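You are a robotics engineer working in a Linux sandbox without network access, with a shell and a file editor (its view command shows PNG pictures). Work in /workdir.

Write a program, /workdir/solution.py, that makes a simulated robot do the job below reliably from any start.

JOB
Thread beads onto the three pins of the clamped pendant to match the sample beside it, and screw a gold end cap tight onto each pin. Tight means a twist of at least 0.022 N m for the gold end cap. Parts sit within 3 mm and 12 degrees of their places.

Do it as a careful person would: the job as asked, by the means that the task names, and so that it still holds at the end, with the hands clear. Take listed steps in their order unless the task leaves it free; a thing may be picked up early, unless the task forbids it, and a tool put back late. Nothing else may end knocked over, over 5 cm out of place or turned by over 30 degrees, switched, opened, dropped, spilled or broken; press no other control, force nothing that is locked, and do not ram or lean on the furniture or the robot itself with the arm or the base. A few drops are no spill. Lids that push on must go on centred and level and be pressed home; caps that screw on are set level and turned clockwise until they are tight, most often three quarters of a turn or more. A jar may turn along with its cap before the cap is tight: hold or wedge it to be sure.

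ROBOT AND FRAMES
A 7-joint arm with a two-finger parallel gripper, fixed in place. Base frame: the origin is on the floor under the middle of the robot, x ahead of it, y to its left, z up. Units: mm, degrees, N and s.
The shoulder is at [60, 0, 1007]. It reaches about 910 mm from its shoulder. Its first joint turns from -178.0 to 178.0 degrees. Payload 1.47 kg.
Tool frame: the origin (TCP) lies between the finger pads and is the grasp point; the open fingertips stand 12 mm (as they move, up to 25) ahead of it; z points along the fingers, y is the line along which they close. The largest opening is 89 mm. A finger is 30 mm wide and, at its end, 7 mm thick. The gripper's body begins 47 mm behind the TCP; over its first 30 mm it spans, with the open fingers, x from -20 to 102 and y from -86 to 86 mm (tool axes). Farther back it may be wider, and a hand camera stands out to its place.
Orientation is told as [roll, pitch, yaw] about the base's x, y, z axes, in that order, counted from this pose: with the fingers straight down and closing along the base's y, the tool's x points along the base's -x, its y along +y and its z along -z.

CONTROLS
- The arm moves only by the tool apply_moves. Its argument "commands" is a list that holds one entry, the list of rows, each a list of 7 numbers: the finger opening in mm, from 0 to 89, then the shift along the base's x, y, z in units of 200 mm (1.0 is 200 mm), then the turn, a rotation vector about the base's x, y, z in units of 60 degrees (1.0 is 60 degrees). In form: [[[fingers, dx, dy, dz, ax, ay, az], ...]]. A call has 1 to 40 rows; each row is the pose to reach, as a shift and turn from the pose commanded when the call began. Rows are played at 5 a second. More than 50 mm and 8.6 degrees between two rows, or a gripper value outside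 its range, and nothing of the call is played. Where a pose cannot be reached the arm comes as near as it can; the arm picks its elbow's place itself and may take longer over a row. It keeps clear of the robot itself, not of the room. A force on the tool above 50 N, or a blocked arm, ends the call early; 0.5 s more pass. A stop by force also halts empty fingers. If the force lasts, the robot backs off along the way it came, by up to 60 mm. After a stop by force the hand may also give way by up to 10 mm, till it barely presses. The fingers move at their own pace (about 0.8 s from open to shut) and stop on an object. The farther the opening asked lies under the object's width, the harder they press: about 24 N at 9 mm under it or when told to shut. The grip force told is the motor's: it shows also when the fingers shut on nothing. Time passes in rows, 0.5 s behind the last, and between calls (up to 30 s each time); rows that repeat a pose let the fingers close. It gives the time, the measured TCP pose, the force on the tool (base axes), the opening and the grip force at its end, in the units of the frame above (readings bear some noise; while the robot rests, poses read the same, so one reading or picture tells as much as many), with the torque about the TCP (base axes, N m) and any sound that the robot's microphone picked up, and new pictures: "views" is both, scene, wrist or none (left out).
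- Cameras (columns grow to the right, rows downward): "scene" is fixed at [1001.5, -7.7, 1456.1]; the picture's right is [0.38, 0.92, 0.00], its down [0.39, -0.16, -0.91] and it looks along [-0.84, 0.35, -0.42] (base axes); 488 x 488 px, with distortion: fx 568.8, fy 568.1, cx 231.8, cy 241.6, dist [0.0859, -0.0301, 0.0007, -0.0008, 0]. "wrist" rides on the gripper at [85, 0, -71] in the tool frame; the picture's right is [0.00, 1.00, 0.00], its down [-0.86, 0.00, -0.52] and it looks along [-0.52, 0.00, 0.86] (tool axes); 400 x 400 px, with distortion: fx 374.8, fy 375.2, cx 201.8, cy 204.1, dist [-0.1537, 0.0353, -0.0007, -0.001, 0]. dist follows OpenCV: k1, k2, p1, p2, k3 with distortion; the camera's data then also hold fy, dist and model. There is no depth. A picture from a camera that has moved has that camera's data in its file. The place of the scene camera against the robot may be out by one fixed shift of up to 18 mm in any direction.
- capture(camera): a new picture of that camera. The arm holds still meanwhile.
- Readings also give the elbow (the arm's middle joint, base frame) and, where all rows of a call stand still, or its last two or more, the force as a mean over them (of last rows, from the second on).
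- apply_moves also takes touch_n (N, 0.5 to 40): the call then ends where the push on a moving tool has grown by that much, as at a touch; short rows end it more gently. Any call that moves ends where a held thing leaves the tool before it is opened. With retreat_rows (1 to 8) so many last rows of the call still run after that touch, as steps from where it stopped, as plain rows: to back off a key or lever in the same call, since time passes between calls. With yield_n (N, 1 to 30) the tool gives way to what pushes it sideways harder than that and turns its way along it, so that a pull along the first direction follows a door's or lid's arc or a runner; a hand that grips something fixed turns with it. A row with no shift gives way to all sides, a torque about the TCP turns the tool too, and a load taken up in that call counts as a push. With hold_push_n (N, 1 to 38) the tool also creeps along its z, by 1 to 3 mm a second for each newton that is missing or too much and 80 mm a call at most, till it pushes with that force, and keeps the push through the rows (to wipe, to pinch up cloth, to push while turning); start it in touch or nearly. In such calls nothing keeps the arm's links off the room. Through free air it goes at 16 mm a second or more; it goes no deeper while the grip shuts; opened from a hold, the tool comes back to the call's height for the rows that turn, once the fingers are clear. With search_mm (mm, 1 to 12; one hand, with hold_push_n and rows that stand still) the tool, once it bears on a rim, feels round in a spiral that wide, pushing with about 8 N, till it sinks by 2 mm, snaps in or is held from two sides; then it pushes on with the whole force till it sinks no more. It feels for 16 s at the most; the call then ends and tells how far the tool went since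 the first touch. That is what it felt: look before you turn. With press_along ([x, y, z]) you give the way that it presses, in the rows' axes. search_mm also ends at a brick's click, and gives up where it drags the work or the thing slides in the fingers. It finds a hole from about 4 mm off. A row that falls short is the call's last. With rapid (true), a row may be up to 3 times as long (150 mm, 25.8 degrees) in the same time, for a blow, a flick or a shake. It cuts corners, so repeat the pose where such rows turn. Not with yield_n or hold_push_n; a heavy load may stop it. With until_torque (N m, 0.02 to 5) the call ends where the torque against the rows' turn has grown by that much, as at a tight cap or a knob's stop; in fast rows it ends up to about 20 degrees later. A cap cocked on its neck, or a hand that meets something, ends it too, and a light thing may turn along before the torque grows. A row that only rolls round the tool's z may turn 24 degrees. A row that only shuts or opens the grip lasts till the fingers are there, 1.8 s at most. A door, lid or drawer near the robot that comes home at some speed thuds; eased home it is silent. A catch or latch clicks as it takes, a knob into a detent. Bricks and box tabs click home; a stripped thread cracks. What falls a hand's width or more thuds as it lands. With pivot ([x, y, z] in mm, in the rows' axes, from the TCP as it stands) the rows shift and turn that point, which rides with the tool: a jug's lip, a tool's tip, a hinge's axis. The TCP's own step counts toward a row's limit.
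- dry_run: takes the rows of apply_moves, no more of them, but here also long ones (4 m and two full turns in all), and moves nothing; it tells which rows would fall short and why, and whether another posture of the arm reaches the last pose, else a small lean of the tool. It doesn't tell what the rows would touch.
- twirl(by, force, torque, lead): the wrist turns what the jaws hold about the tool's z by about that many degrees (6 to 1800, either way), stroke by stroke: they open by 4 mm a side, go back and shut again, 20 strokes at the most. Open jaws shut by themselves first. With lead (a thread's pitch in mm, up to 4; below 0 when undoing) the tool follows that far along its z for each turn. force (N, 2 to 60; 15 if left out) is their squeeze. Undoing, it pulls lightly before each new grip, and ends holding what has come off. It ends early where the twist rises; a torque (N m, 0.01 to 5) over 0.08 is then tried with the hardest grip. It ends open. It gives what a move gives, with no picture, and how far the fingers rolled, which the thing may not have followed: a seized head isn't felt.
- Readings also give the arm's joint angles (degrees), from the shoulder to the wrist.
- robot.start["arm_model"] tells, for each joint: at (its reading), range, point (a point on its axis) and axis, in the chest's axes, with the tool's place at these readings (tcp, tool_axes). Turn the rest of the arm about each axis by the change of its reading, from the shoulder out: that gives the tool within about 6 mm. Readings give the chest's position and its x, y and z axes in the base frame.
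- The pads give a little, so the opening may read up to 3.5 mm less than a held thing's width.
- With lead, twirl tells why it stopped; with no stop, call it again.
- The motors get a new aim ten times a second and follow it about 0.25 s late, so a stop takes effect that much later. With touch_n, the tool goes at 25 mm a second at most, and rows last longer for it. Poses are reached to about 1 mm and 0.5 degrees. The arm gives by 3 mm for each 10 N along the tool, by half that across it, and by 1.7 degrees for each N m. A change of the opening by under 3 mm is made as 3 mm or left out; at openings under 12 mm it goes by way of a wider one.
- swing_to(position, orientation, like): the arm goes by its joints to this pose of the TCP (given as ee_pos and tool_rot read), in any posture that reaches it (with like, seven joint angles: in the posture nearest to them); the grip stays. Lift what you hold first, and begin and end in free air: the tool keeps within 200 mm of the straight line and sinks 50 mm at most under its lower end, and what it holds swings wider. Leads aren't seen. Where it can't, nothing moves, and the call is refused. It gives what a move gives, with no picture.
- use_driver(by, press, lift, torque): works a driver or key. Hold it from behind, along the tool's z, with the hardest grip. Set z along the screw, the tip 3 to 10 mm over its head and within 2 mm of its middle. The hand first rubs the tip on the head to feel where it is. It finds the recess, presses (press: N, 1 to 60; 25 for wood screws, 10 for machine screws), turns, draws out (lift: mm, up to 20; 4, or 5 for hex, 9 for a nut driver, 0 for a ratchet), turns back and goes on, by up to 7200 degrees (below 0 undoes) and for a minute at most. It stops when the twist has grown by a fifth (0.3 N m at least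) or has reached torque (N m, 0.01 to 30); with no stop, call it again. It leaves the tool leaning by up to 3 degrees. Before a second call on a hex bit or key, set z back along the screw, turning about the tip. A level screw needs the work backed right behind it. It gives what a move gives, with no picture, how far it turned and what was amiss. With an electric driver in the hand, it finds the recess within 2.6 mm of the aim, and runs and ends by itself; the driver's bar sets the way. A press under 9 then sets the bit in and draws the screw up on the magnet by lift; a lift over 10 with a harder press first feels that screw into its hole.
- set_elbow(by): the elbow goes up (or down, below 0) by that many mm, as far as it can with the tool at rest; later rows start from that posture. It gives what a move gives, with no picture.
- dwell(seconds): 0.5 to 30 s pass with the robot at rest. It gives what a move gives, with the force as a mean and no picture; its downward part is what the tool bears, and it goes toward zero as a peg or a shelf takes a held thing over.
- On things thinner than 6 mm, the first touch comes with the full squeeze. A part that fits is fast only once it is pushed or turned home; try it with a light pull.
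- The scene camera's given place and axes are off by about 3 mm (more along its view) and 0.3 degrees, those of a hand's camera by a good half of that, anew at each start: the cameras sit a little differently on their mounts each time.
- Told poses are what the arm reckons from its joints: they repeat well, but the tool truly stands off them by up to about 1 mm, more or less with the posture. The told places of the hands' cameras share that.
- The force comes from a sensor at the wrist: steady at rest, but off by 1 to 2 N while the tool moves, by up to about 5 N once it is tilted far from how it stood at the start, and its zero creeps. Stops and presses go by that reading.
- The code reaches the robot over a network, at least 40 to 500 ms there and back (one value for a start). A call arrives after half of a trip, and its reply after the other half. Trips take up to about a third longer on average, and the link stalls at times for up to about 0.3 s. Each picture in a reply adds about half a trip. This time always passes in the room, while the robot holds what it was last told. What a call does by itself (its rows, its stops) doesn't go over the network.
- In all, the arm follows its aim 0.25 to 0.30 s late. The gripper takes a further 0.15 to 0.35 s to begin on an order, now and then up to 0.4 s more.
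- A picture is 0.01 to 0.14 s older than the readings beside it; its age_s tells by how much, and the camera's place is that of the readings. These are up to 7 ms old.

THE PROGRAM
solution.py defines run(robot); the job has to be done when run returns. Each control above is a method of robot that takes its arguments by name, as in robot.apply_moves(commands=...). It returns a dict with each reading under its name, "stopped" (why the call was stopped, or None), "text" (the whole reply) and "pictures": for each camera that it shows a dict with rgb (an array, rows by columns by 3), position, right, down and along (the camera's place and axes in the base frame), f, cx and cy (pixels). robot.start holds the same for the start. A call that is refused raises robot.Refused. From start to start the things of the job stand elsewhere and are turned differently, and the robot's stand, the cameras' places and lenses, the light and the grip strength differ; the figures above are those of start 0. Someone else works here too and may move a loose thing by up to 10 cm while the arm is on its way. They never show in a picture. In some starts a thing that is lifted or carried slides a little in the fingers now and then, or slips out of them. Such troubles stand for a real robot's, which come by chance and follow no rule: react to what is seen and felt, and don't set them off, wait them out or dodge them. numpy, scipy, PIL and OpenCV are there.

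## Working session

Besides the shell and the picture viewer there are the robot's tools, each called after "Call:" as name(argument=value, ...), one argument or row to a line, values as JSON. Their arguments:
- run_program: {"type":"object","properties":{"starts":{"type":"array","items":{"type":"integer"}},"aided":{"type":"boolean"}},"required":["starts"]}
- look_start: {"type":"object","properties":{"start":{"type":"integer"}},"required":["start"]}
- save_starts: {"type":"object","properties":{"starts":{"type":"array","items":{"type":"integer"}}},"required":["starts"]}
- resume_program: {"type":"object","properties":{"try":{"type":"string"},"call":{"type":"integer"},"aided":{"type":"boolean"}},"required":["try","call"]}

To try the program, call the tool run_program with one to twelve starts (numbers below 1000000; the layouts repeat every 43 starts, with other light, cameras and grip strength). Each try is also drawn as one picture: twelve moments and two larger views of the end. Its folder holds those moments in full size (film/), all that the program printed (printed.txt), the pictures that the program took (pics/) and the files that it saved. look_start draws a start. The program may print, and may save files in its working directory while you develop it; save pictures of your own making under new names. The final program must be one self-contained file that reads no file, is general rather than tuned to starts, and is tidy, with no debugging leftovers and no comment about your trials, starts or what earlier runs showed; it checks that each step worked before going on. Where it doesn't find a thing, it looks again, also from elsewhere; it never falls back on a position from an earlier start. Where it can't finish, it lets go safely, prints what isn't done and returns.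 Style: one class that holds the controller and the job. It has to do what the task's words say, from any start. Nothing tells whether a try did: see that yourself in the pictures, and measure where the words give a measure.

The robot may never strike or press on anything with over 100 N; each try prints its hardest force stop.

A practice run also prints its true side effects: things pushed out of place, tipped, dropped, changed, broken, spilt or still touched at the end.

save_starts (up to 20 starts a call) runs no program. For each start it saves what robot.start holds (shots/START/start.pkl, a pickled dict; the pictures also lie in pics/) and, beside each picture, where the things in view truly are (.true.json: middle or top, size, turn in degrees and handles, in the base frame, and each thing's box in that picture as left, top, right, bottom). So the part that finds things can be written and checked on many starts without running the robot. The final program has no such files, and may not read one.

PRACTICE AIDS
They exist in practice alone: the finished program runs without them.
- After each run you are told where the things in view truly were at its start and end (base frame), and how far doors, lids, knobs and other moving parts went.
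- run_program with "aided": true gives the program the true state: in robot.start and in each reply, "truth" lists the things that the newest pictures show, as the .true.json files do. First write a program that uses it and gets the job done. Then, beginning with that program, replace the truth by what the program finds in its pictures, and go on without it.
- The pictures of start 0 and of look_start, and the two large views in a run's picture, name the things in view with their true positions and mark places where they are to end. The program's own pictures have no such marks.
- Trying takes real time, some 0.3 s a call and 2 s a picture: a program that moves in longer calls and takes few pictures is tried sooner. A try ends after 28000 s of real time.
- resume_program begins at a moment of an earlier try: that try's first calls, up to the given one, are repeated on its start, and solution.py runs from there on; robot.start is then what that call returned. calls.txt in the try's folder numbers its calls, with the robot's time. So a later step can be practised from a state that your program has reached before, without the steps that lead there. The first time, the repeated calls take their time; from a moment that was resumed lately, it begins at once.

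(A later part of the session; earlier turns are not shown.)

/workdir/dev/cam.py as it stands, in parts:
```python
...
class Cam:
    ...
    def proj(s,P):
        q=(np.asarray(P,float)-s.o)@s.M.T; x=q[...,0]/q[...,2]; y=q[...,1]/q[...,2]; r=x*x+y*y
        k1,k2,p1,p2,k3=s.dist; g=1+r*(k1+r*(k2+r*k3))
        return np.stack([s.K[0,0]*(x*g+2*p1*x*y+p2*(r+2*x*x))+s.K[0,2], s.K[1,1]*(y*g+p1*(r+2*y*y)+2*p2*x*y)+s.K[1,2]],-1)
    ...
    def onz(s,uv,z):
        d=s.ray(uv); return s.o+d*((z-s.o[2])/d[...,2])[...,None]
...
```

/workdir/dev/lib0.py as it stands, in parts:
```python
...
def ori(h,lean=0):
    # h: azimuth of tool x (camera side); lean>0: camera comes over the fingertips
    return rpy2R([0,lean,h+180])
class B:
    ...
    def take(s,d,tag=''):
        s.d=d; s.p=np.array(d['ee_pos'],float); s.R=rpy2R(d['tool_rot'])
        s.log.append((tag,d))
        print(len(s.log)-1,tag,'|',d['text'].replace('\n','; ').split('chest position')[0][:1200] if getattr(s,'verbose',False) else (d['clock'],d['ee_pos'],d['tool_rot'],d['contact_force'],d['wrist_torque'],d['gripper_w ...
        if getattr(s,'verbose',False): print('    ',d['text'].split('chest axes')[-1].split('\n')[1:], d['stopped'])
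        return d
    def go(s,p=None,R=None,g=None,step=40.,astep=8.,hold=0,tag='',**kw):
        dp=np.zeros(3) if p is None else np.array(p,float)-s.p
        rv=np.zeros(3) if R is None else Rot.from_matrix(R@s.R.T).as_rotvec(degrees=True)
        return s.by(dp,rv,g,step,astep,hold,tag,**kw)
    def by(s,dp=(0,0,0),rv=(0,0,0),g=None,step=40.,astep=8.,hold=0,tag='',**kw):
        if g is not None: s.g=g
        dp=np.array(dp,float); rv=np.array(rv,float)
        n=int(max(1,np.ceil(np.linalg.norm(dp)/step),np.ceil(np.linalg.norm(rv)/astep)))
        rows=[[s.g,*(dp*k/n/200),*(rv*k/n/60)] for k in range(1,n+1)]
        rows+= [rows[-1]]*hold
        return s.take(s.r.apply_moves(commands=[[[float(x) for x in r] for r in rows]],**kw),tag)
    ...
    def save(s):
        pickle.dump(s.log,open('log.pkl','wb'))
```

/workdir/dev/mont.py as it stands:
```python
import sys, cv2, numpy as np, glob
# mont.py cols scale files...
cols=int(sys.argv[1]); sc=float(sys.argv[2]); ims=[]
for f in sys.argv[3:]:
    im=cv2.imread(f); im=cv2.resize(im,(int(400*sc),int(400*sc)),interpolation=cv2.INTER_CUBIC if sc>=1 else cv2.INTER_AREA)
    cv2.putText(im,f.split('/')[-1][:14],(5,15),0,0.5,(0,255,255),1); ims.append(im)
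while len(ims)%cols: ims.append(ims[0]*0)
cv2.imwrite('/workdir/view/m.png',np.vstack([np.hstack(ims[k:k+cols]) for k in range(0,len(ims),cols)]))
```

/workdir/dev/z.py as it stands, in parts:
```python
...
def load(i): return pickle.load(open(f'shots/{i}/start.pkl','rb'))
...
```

```bash
cd /workdir; cat runs/011_start0/printed.txt | paste -sd' ' | sed 's/ \([0-9]* [a-z]* *[0-9]* |\)/\n\1/g' | cut -c1-200 | grep -v "shut\|open" | sed 's/12.4, 2[0-9.]*, None)//; s/  */ /g' | head -36
```

```text
0 | (89.7, [294.6, 288.9, 1081.5], [-0.1, -0.2, -134.7], [-0.1, 0.3, 0.7], [0.02, -0.05, -0.01], 12.4, 24.2, "stopped in row 7: the force on the tool changed by as much as was asked; the commanded po
1 turn 30 | (90.8, [294.7, 288.4, 1081.4], [0.0, -0.1, -165.0], [0.3, 0.0, 0.3], [-0.03, -0.04, -0.01], [([294.0, 288.0, 1061.0], -79.0, 0, [1054.0, 1068.0])] []
2 turn 60 | (91.9, [295.0, 287.9, 1081.6], [-0.1, 0.1, 165.2], [-0.3, -0.5, 0.2], [0.02, -0.04, -0.01], [([294.0, 288.0, 1061.0], -109.0, 0, [1054.0, 1068.0])] []
3 turn 90 | (93.0, [294.8, 287.5, 1081.5], [0.0, 0.0, 135.2], [0.3, -3.5, 0.6], [-0.01, -0.04, -0.02], [([294.0, 289.0, 1061.0], -140.0, 0, [1054.0, 1068.0])] []
4 turn 120 | (94.0, [294.3, 287.2, 1081.3], [0.1, 0.1, 105.1], [-2.2, -3.6, 1.5], [-0.03, -0.01, -0.01], [([294.0, 289.0, 1061.0], -170.0, 0, [1054.0, 1068.0])] []
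6 | (97.8, [294.7, 288.4, 1082.0], [-0.1, -0.2, -134.6], [-0.1, 0.0, 0.2], [0.01, -0.02, -0.01], 19.6, 0.1, None)
7 | (99.7, [294.5, 288.0, 1081.8], [-0.2, -0.1, -14.5], [0.0, -0.3, 0.7], [0.04, -0.01, -0.01], 19.6, 0.0, None) [([294.0, 288.0, 1061.0], -170.0, 0, [1054.0, 1068.0])]
9 turn 150 | (102.0, [294.3, 287.8, 1081.4], [-0.2, -0.1, -44.9], [-0.9, -0.3, 0.6], [0.03, -0.04, 0.0], [([294.0, 289.0, 1061.0], 159.0, 0, [1054.0, 1068.0])] []
10 turn 180 | (103.2, [294.1, 287.8, 1081.4], [-0.2, -0.3, -75.0], [-1.6, -3.2, 1.5], [-0.04, -0.03, 0.0], [([294.0, 289.0, 1061.0], 129.0, 0, [1054.0, 1068.0])] []
11 turn 210 | (104.2, [293.8, 287.5, 1081.3], [-0.2, -0.1, -105.2], [-1.9, -3.0, 1.2], [-0.08, 0.02, 0.0], [([294.0, 288.0, 1061.0], 99.0, 0, [1054.0, 1068.0])] []
12 turn 240 | (105.3, [293.6, 287.7, 1081.3], [-0.2, -0.1, -135.0], [-1.1, -2.5, 0.4], [-0.08, 0.0, -0.01], [([294.0, 288.0, 1061.0], 69.0, 0, [1053.0, 1068.0])] []
13 turn 270 | (106.4, [293.5, 287.8, 1081.2], [-0.2, -0.2, -165.0], [-3.9, -2.7, 2.3], [-0.12, 0.06, 0.0], [([294.0, 288.0, 1061.0], 39.0, 0, [1053.0, 1068.0])] []
14 turn 300 | (107.5, [293.5, 288.0, 1081.2], [-0.3, -0.3, 165.0], [-2.3, 0.7, 0.6], [-0.04, 0.05, -0.01], [([294.0, 288.0, 1061.0], 9.0, 0, [1053.0, 1068.0])] []
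15 turn 330 | (108.5, [293.9, 288.3, 1081.2], [-0.1, -0.1, 135.1], [-2.9, 1.1, 0.4], [0.03, 0.04, -0.01], [([294.0, 288.0, 1061.0], -21.0, 0, [1053.0, 1068.0])] []
16 turn 360 | (109.6, [294.1, 288.4, 1081.2], [0.1, -0.1, 105.0], [-2.7, 0.9, 0.5], [0.02, 0.03, -0.01], [([294.0, 288.0, 1061.0], -51.0, 0, [1053.0, 1068.0])] []
18 | (112.7, [294.5, 288.2, 1081.1], [-0.4, -0.1, -134.7], [0.0, 0.1, 0.6], [0.0, -0.01, -0.01], 20.3, 0.0, None)
19 | (114.6, [295.0, 287.7, 1080.7], [-0.1, 0.1, -14.8], [0.7, -0.3, 0.4], [0.04, 0.07, -0.01], 20.0, 0.0, None) [([294.0, 288.0, 1061.0], -51.0, 0, [1053.0, 1068.0])]
21 turn 390 | (117.2, [294.4, 287.7, 1081.3], [0.0, 0.1, -45.1], [-0.3, 0.1, 0.6], [-0.01, -0.02, 0.0], [([294.0, 289.0, 1060.0], -81.0, 0, [1053.0, 1068.0])] []
22 turn 420 | (118.3, [294.2, 287.6, 1081.2], [-0.1, -0.2, -75.2], [-1.7, -2.7, 1.3], [-0.03, -0.03, -0.01], [([294.0, 289.0, 1060.0], -111.0, 0, [1053.0, 1068.0])] []
23 turn 450 | (119.3, [293.9, 287.5, 1081.4], [-0.1, -0.2, -105.3], [-1.7, -2.3, 1.0], [-0.05, -0.01, 0.0], [([294.0, 289.0, 1060.0], -141.0, 0, [1053.0, 1068.0])] []
24 turn 480 | (120.5, [293.7, 287.6, 1081.3], [0.0, -0.2, -135.0], [-2.5, -2.8, 1.9], [-0.09, 0.01, 0.0], [([294.0, 289.0, 1060.0], -170.0, 0, [1053.0, 1068.0])] []
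25 turn 510 | (121.7, [293.6, 287.8, 1081.3], [0.0, -0.1, -164.9], [-3.6, -1.7, 1.1], [-0.13, 0.02, -0.01], [([294.0, 288.0, 1060.0], 160.0, 0, [1053.0, 1068.0])] []
26 turn 540 | (122.8, [293.6, 288.0, 1081.2], [0.0, -0.2, 165.2], [-2.3, 1.1, 0.6], [-0.01, 0.0, -0.01], [([294.0, 288.0, 1060.0], 131.0, 0, [1053.0, 1068.0])] []
27 turn 570 | (123.8, [293.5, 288.4, 1081.3], [-0.1, 0.0, 134.8], [-3.1, 1.4, 0.6], [0.02, 0.09, -0.01], [([294.0, 288.0, 1060.0], 101.0, 0, [1053.0, 1067.0])] []
28 turn 600 | (124.9, [293.8, 288.5, 1081.2], [0.1, -0.1, 105.2], [-2.6, 1.0, 0.5], [-0.03, 0.01, -0.01], [([294.0, 288.0, 1060.0], 71.0, 0, [1053.0, 1067.0])] []
30 | (128.3, [294.7, 287.9, 1080.9], [-0.2, -0.1, -134.7], [0.0, 0.3, 0.7], [-0.04, -0.01, -0.01], 20.3, 0.0, None)
31 | (130.2, [294.9, 287.7, 1081.6], [-0.3, 0.1, -14.8], [0.0, 0.1, 0.6], [-0.01, -0.01, 0.0], 20.3, 0.1, None) [([294.0, 288.0, 1060.0], 71.0, 0, [1053.0, 1067.0])]
33 turn 630 | (132.5, [294.6, 287.6, 1081.4], [-0.4, 0.0, -45.1], [-1.9, -3.1, 2.3], [-0.13, 0.04, -0.01], [([294.0, 289.0, 1060.0], 40.0, 0, [1053.0, 1067.0])] []
34 turn 660 | (133.6, [294.4, 287.4, 1081.3], [-0.4, -0.1, -75.3], [-1.8, -3.3, 1.6], [-0.09, -0.01, 0.0], [([294.0, 289.0, 1060.0], 10.0, 0, [1053.0, 1067.0])] []
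35 turn 690 | (134.7, [294.1, 287.4, 1081.3], [-0.3, -0.2, -104.9], [-2.1, -2.7, 1.5], [-0.1, 0.02, -0.01], [([294.0, 289.0, 1060.0], -20.0, 0, [1053.0, 1067.0])] []
36 turn 720 | (135.7, [293.7, 287.4, 1081.4], [-0.3, -0.2, -135.2], [-1.2, -2.9, 1.6], [-0.1, 0.03, -0.01], [([294.0, 289.0, 1060.0], -50.0, 0, [1053.0, 1067.0])] []
37 turn 750 | (137.1, [293.5, 287.7, 1081.3], [-0.2, -0.2, -165.0], [-3.6, -1.7, 0.9], [-0.11, 0.07, -0.01], [([294.0, 288.0, 1060.0], -80.0, 0, [1053.0, 1067.0])] []
38 turn 780 | (138.1, [293.3, 288.2, 1081.2], [-0.2, 0.0, 164.9], [-2.3, 0.2, 0.9], [-0.05, 0.06, -0.01], [([294.0, 288.0, 1060.0], -111.0, 0, [1053.0, 1067.0])] []
39 turn 810 | (139.2, [293.6, 288.5, 1081.1], [0.0, -0.2, 135.1], [-2.8, 1.4, 0.7], [-0.01, 0.03, -0.01], [([294.0, 288.0, 1060.0], -141.0, 0, [1053.0, 1067.0])] []
40 turn 840 | (140.2, [293.7, 288.7, 1081.1], [-0.2, 0.0, 105.0], [-2.8, 1.3, 0.8], [0.03, 0.11, -0.01], [([294.0, 288.0, 1060.0], -171.0, 0, [1052.0, 1067.0])] []
42 | (143.4, [294.3, 288.6, 1081.3], [-0.2, -0.1, -134.7], [0.1, 0.2, 0.6], [-0.02, 0.0, -0.01], 19.6, 0.1, None)
```

```bash
cd /workdir; sed -n '99,103p' runs/011_start0/calls.txt; cat > dev/e8.py <<'E'
def run(robot):
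    b=B(robot); b.g=0
    def cap():
        t=[t for t in b.d.get('truth',[]) if 'cap' in t['name'] and t['centre'][2]>1000]
        return [(x['centre'],x['yaw'],x['tilt']) for x in t]
    print(cap())
    tot=1050
    for k in range(22):
        s=3 if k<15 else 8
        tot+=s
        b.by(rv=[0,0,-s],astep=15,hold=0,tag='turn %d'%(tot))
        print('      ',cap(), [l for l in b.d['text'].split('\n') if l.split(':')[0] not in ('clock','ee_pos','tool_rot','contact_force','wrist_torque','gripper_width','gripper_force','joint angles','elbow','chest position','chest axes','joints allow a turn about the tool\'s z of')])
    b.by(g=20)
    b.by([0,0,40],views='wrist')
    b.save()
E
cat dev/lib0.py dev/e8.py > solution.py
```

```text
99 152.2 s apply_moves
100 153.2 s apply_moves
101 154.3 s apply_moves
102 155.3 s apply_moves
103 156.7 s apply_moves
```

Call:
resume_program(
  try="runs/011_start0",
  call=101,
  aided=true,
)

```text
start 0: the program ran to its end; ended at 178 s after 24 calls; force stops 0; side effects: none; picture: runs/012_start0/film.png
truly, at the start (base frame, mm): pink barrel bead middle [320.0, 232.0, 952.0], turned -29.0 degrees; teal cube bead middle [95.0, 334.0, 946.0], turned 38.0 degrees; white round bead middle [408.0, 348.0, 947.0], turned -165.0 degrees; silver ribbed bead middle [107.0, 467.0, 949.0], turned -78.0 degrees; purple hexagonal bead middle [412.0, 138.0, 949.0], turned 162.0 degrees; pink round bead middle [319.0, 397.0, 947.0], turned -4.0 degrees; blue barrel bead middle [288.0, 183.0, 952.0], turned -40.0 degrees; white cube bead middle [163.0, 501.0, 951.0], turned 158.0 degrees; pink barrel bead middle [327.0, 349.0, 947.0], turned -70.0 degrees; teal cube bead middle [176.0, 256.0, 946.0], turned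 142.0 degrees; white round bead middle [61.0, 484.0, 947.0], turned 3.0 degrees; gold end cap middle [157.0, 419.0, 952.0], turned -45.0 degrees; gold end cap middle [480.0, 269.0, 947.0], turned 170.0 degrees; gold end cap middle [353.0, 195.0, 952.0], turned -49.0 degrees; sample pendant stand middle [426.0, 42.0, 1014.0], turned -51.0 degrees; pink cube bead middle [348.0, 124.0, 951.0], turned -29.0 degrees
truly, at the end (base frame, mm): pink barrel bead middle [293.0, 289.0, 1017.0], turned -17.0 degrees; teal cube bead middle [95.0, 334.0, 946.0], turned 38.0 degrees; white round bead middle [294.0, 288.0, 1045.0], turned -159.0 degrees; silver ribbed bead middle [107.0, 467.0, 949.0], turned -78.0 degrees; purple hexagonal bead middle [412.0, 138.0, 949.0], turned 162.0 degrees; pink round bead middle [319.0, 397.0, 947.0], turned -4.0 degrees; blue barrel bead middle [288.0, 183.0, 952.0], turned -40.0 degrees; white cube bead middle [163.0, 501.0, 951.0], turned 158.0 degrees; pink barrel bead middle [327.0, 349.0, 947.0], turned -70.0 degrees; teal cube bead middle [295.0, 289.0, 1031.0], turned 136.0 degrees; white round bead middle [61.0, 484.0, 947.0], turned 3.0 degrees; gold end cap middle [157.0, 419.0, 952.0], turned -45.0 degrees; gold end cap middle [480.0, 269.0, 947.0], turned 170.0 degrees; gold end cap middle [294.0, 288.0, 1059.0], turned -49.0 degrees; purple round bead middle [357.0, 265.0, 952.0], turned -29.0 degrees; flocked bead board middle [353.0, 195.0, 942.0], turned -49.0 degrees
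03, 0.02], 12.4, 23.7, None)
       [([294.0, 289.0, 1059.0], -48.0, 0)] []
10 turn 1080 | (163.0, [293.9, 288.4, 1081.0], [0.1, 0.0, 105.2], [-2.9, 0.7, 0.7], [-0.02, 0.02, 0.09], 12.4, 23.6, None)
       [([294.0, 288.0, 1059.0], -49.0, 0)] []
11 turn 1083 | (164.6, [293.9, 288.2, 1081.0], [0.1, 0.1, 102.3], [0.0, 0.1, 0.6], [-0.02, -0.02, 0.11], 12.4, 24.0, None)
       [([294.0, 289.0, 1059.0], -49.0, 0)] []
12 turn 1086 | (165.5, [293.9, 288.3, 1081.0], [0.2, 0.1, 99.3], [0.1, 0.0, 0.7], [0.01, -0.01, 0.12], 12.4, 23.5, None)
       [([294.0, 288.0, 1059.0], -49.0, 0)] []
13 turn 1089 | (166.3, [293.9, 288.1, 1081.0], [0.0, -0.4, 96.4], [-0.3, -0.3, 0.7], [-0.01, 0.0, 0.1], 12.4, 23.9, None)
       [([294.0, 289.0, 1059.0], -49.0, 0)] []
14 turn 1092 | (168.0, [293.8, 288.2, 1081.0], [-0.1, -0.1, 93.3], [0.0, -0.2, 0.4], [0.01, 0.0, 0.1], 12.4, 24.2, None)
       [([294.0, 288.0, 1059.0], -49.0, 0)] []
15 turn 1095 | (168.8, [293.8, 288.2, 1081.0], [-0.1, -0.1, 90.4], [0.0, -0.6, -0.3], [0.0, 0.01, 0.09], 12.4, 24.0, None)
       [([294.0, 289.0, 1059.0], -49.0, 0)] []
16 turn 1103 | (169.7, [293.9, 288.2, 1081.1], [0.0, 0.0, 82.2], [-0.5, -0.1, 0.2], [-0.01, 0.0, 0.04], 12.4, 23.5, None)
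       [([294.0, 289.0, 1059.0], -49.0, 0)] []
17 turn 1111 | (170.5, [293.9, 288.3, 1081.1], [0.0, 0.1, 74.2], [-0.3, 0.1, 0.1], [0.0, 0.0, 0.02], 12.4, 24.1, None)
       [([294.0, 289.0, 1059.0], -49.0, 0)] []
18 turn 1119 | (171.4, [294.0, 288.5, 1081.1], [0.0, 0.1, 66.4], [0.3, 0.1, 0.3], [0.0, -0.01, 0.03], 12.4, 23.2, None)
       [([294.0, 288.0, 1059.0], -49.0, 0)] []
19 turn 1127 | (172.2, [294.1, 288.5, 1081.0], [0.0, 0.2, 58.4], [0.1, -0.1, 0.1], [0.01, -0.03, 0.11], 12.4, 23.5, None)
       [([294.0, 288.0, 1059.0], -49.0, 0)] []
20 turn 1135 | (173.1, [294.2, 288.6, 1081.0], [0.0, 0.2, 50.2], [-0.1, -0.1, 0.2], [0.01, -0.03, 0.11], 12.4, 23.7, None)
       [([294.0, 288.0, 1059.0], -49.0, 0)] []
21 turn 1143 | (174.0, [293.8, 288.2, 1081.1], [0.0, 0.0, 42.3], [-1.0, -0.9, -1.9], [0.0, 0.04, 0.06], 12.4, 24.5, None)
       [([294.0, 289.0, 1059.0], -49.0, 0)] []
22 turn 1151 | (174.9, [293.7, 288.2, 1081.2], [-0.1, 0.0, 34.3], [0.0, -1.6, -1.1], [0.01, -0.02, 0.04], 12.4, 24.6, None)
       [([294.0, 289.0, 1059.0], -49.0, 0)] []
23  | (176.9, [294.1, 288.6, 1081.5], [-0.1, 0.0, 34.3], [-0.1, 0.1, 0.8], [0.01, -0.03, 0.0], 19.6, 0.1, None)
24  | (177.8, [294.2, 287.3, 1121.2], [-0.1, -0.2, 34.3], [-0.1, 0.2, 0.7], [-0.02, -0.03, -0.01], 19.6, 0.0, None)
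```

```bash
cd /workdir; cat runs/012_start0/printed.txt | paste -sd' ' | sed 's/ \([0-9]* [a-z]* *[0-9]* |\)/\n\1/g' | cut -c1-200 | sed 's/12.4, 2[0-9.]*, None)//; s/  */ /g' | head -11; python3 dev/mont.py 1 2 $(ls runs/012_start0/pics/*wrist.png | tail -1)
```

```text
0 | (154.3, [293.7, 288.4, 1081.2], [0.0, -0.2, 135.0], [-2.9, 1.1, 0.7], [0.01, 0.03, -0.01], [([294.0, 288.0, 1059.0], -21.0, 0)]
1 turn 1053 | (155.2, [293.7, 288.5, 1081.2], [0.1, -0.1, 132.0], [-2.7, 0.9, 0.6], [0.0, 0.04, -0.02], [([294.0, 288.0, 1059.0], -24.0, 0)] []
2 turn 1056 | (156.0, [293.7, 288.5, 1081.2], [0.2, -0.1, 129.3], [-2.5, 0.9, 0.7], [-0.01, 0.07, 0.0], [([294.0, 288.0, 1059.0], -27.0, 0)] []
3 turn 1059 | (156.8, [293.6, 288.6, 1081.1], [0.1, 0.1, 126.0], [-3.2, 0.8, 0.7], [0.03, 0.09, 0.0], [([294.0, 288.0, 1059.0], -31.0, 0)] []
4 turn 1062 | (157.7, [293.7, 288.5, 1081.1], [0.0, -0.1, 123.0], [-2.8, 1.0, 0.9], [0.0, 0.07, 0.01], [([294.0, 289.0, 1059.0], -34.0, 0)] []
5 turn 1065 | (158.6, [293.7, 288.5, 1081.1], [0.0, -0.2, 120.3], [-2.6, 0.8, 0.8], [0.02, 0.03, 0.01], [([294.0, 289.0, 1059.0], -36.0, 0)] []
6 turn 1068 | (159.5, [293.8, 288.5, 1081.1], [0.0, -0.2, 117.0], [-2.6, 1.0, 0.7], [-0.03, 0.0, 0.02], [([294.0, 288.0, 1059.0], -39.0, 0)] []
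7 turn 1071 | (160.4, [293.8, 288.5, 1081.1], [0.2, -0.1, 114.4], [-2.4, 0.9, 0.7], [-0.04, 0.07, 0.03], [([294.0, 288.0, 1059.0], -42.0, 0)] []
8 turn 1074 | (161.2, [293.8, 288.6, 1081.1], [0.2, -0.1, 111.2], [-2.7, 1.0, 0.8], [-0.02, 0.06, 0.0], [([294.0, 288.0, 1059.0], -45.0, 0)] []
9 turn 1077 | (162.1, [293.8, 288.5, 1081.1], [0.1, -0.1, 108.0], [-2.9, 1.4, 0.7], [0.03, 0.03, 0.02], [([294.0, 289.0, 1059.0], -48.0, 0)] []
10 turn 1080 | (163.0, [293.9, 288.4, 1081.0], [0.1, 0.0, 105.2], [-2.9, 0.7, 0.7], [-0.02, 0.02, 0.09], [([294.0, 288.0, 1059.0], -49.0, 0)] []
```

```bash
cd /workdir
cat > dev/t4.py <<'E'
import sys; sys.path.insert(0,'dev')
from cam import *
for i in list(range(45))+[86]:
    d=pickle.load(open(f'shots/{i}/start.pkl','rb')); c=Cam(d['pictures']['scene'])
    th=json.load(open(f'shots/{i}/pics/000_scene.true.json'))['things']
    P=np.array([t['centre'] for t in th if t['size'][0]<30]).mean(0)
    q=c.onz([244,330],940)
    az=lambda p:np.degrees(np.arctan2(p[1],p[0]-60))
    print(i,P[:2].round(),'r%d'%np.hypot(P[0]-60,P[1]),q[:2].round(),'daz %d'%(az(q)-az(P)),'px',c.proj(P).round(),end=' | ' if i%2==0 else '\n')
E
python3 dev/t4.py
```

```text
0 [268. 313.] r375 [295. 308.] daz -3 px [240. 316.] | 1 [306. 395.] r464 [362. 407.] daz -4 px [279. 330.]
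2 [223. 360.] r395 [253. 396.] daz -1 px [266. 319.] | 3 [327. 385.] r468 [376. 409.] daz -2 px [219. 315.]
4 [577. -72.] r521 [595. -68.] daz 0 px [251. 320.] | 5 [228. 424.] r456 [158. 330.] daz 4 px [173. 318.]
6 [312. 430.] r498 [458. 376.] daz -16 px [294. 358.] | 7 [293. 447.] r503 [275. 343.] daz -4 px [213. 349.]
8 [302. 361.] r434 [342. 241.] daz -15 px [191. 345.] | 9 [401. 380.] r510 [308. 252.] daz -2 px [146. 337.]
10 [255. 347.] r397 [180. 273.] daz 5 px [181. 316.] | 11 [217. 349.] r382 [205. 377.] daz 3 px [240. 314.]
12 [ 441. -374.] r533 [ 346. -386.] daz -8 px [190. 338.] | 13 [576.  28.] r516 [528. -70.] daz -11 px [256. 357.]
14 [262. 476.] r516 [290. 519.] daz 0 px [217. 323.] | 15 [312. 433.] r501 [382. 365.] daz -11 px [206. 340.]
16 [391. 405.] r522 [394. 438.] daz 1 px [225. 328.] | 17 [522. 192.] r500 [630. 173.] daz -5 px [191. 346.]
18 [279. 468.] r517 [357. 531.] daz -4 px [188. 315.] | 19 [254. 391.] r436 [243. 410.] daz 2 px [233. 328.]
20 [464. 171.] r438 [378. 138.] daz 0 px [186. 328.] | 21 [302. 500.] r555 [305. 500.] daz 0 px [246. 326.]
22 [430. 125.] r390 [468. 183.] daz 5 px [208. 336.] | 23 [267. 305.] r368 [315. 359.] daz -1 px [213. 341.]
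24 [245. 340.] r387 [307. 252.] daz -15 px [198. 298.] | 25 [344. 264.] r387 [333. 157.] daz -13 px [179. 335.]
26 [215. 506.] r529 [156. 391.] daz 3 px [163. 333.] | 27 [222. 449.] r477 [ 75. 372.] daz 17 px [141. 324.]
28 [ 380. -361.] r482 [ 496. -420.] daz 4 px [318. 314.] | 29 [ 405. -325.] r473 [ 416. -303.] daz 2 px [237. 318.]
30 [265. 402.] r451 [269. 329.] daz -5 px [198. 329.] | 31 [460.  93.] r410 [384.  62.] daz -2 px [196. 323.]
32 [502. 215.] r491 [654. 125.] daz -14 px [202. 364.] | 33 [326. 459.] r530 [321. 368.] daz -5 px [187. 327.]
34 [255. 322.] r376 [282. 373.] daz 0 px [221. 334.] | 35 [211. 427.] r453 [436. 424.] daz -22 px [231. 375.]
36 [187. 405.] r424 [286. 399.] daz -12 px [295. 340.] | 37 [408. 435.] r556 [447. 508.] daz 1 px [218. 344.]
38 [468. 193.] r451 [478.  82.] daz -14 px [208. 287.] | 39 [198. 470.] r490 [214. 441.] daz -2 px [243. 334.]
40 [416.  91.] r367 [377.  71.] daz -1 px [217. 326.] | 41 [475. 109.] r429 [490.  69.] daz -5 px [262. 335.]
42 [299. 357.] r429 [332. 332.] daz -5 px [263. 333.] | 43 [255. 328.] r381 [230. 356.] daz 5 px [233. 334.]
44 [314. 392.] r466 [379. 318.] daz -12 px [267. 348.] | 86 [255. 328.] r381 [270. 327.] daz -1 px [254. 326.] | 
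```

```bash
cd /workdir; cat > dev/e9.py <<'E'
def run(robot):
    b=B(robot)
    s=robot.start['pictures']['scene']
    d=np.array(s['along'])+0.155*np.array(s['down']); q=np.array(s['position'])+d*(940-s['position'][2])/d[2]
    az=np.degrees(np.arctan2(q[1],q[0]-60))
    def pose(a,r,z,lean):
        R=ori(a,lean); c=np.array([60+r*np.cos(np.radians(a)),r*np.sin(np.radians(a)),z])
        return c-R@np.array([85,0,-71.]),R
    p,R=pose(az,450,1350,31)
    b.verbose=True
    b.take(robot.swing_to(position=[float(x) for x in p],orientation=[0.,31.,float((az+360)%360-180)],like=[float(az),-20.,0.,90.,0.,80.,0.]),'swing')
    b.take(robot.capture(camera='wrist'))
    for a in (-48,-16,16,48):
        b.go(*pose(az+a,400,1260,20),hold=1,views='wrist',tag='A')
    for a in (45,27,9,-9,-27,-45):
        b.go(*pose(az+a,580,1260,35),hold=1,views='wrist',tag='B')
    b.save()
E
cat dev/lib0.py dev/e9.py > solution.py
```

```text
(no output)
```

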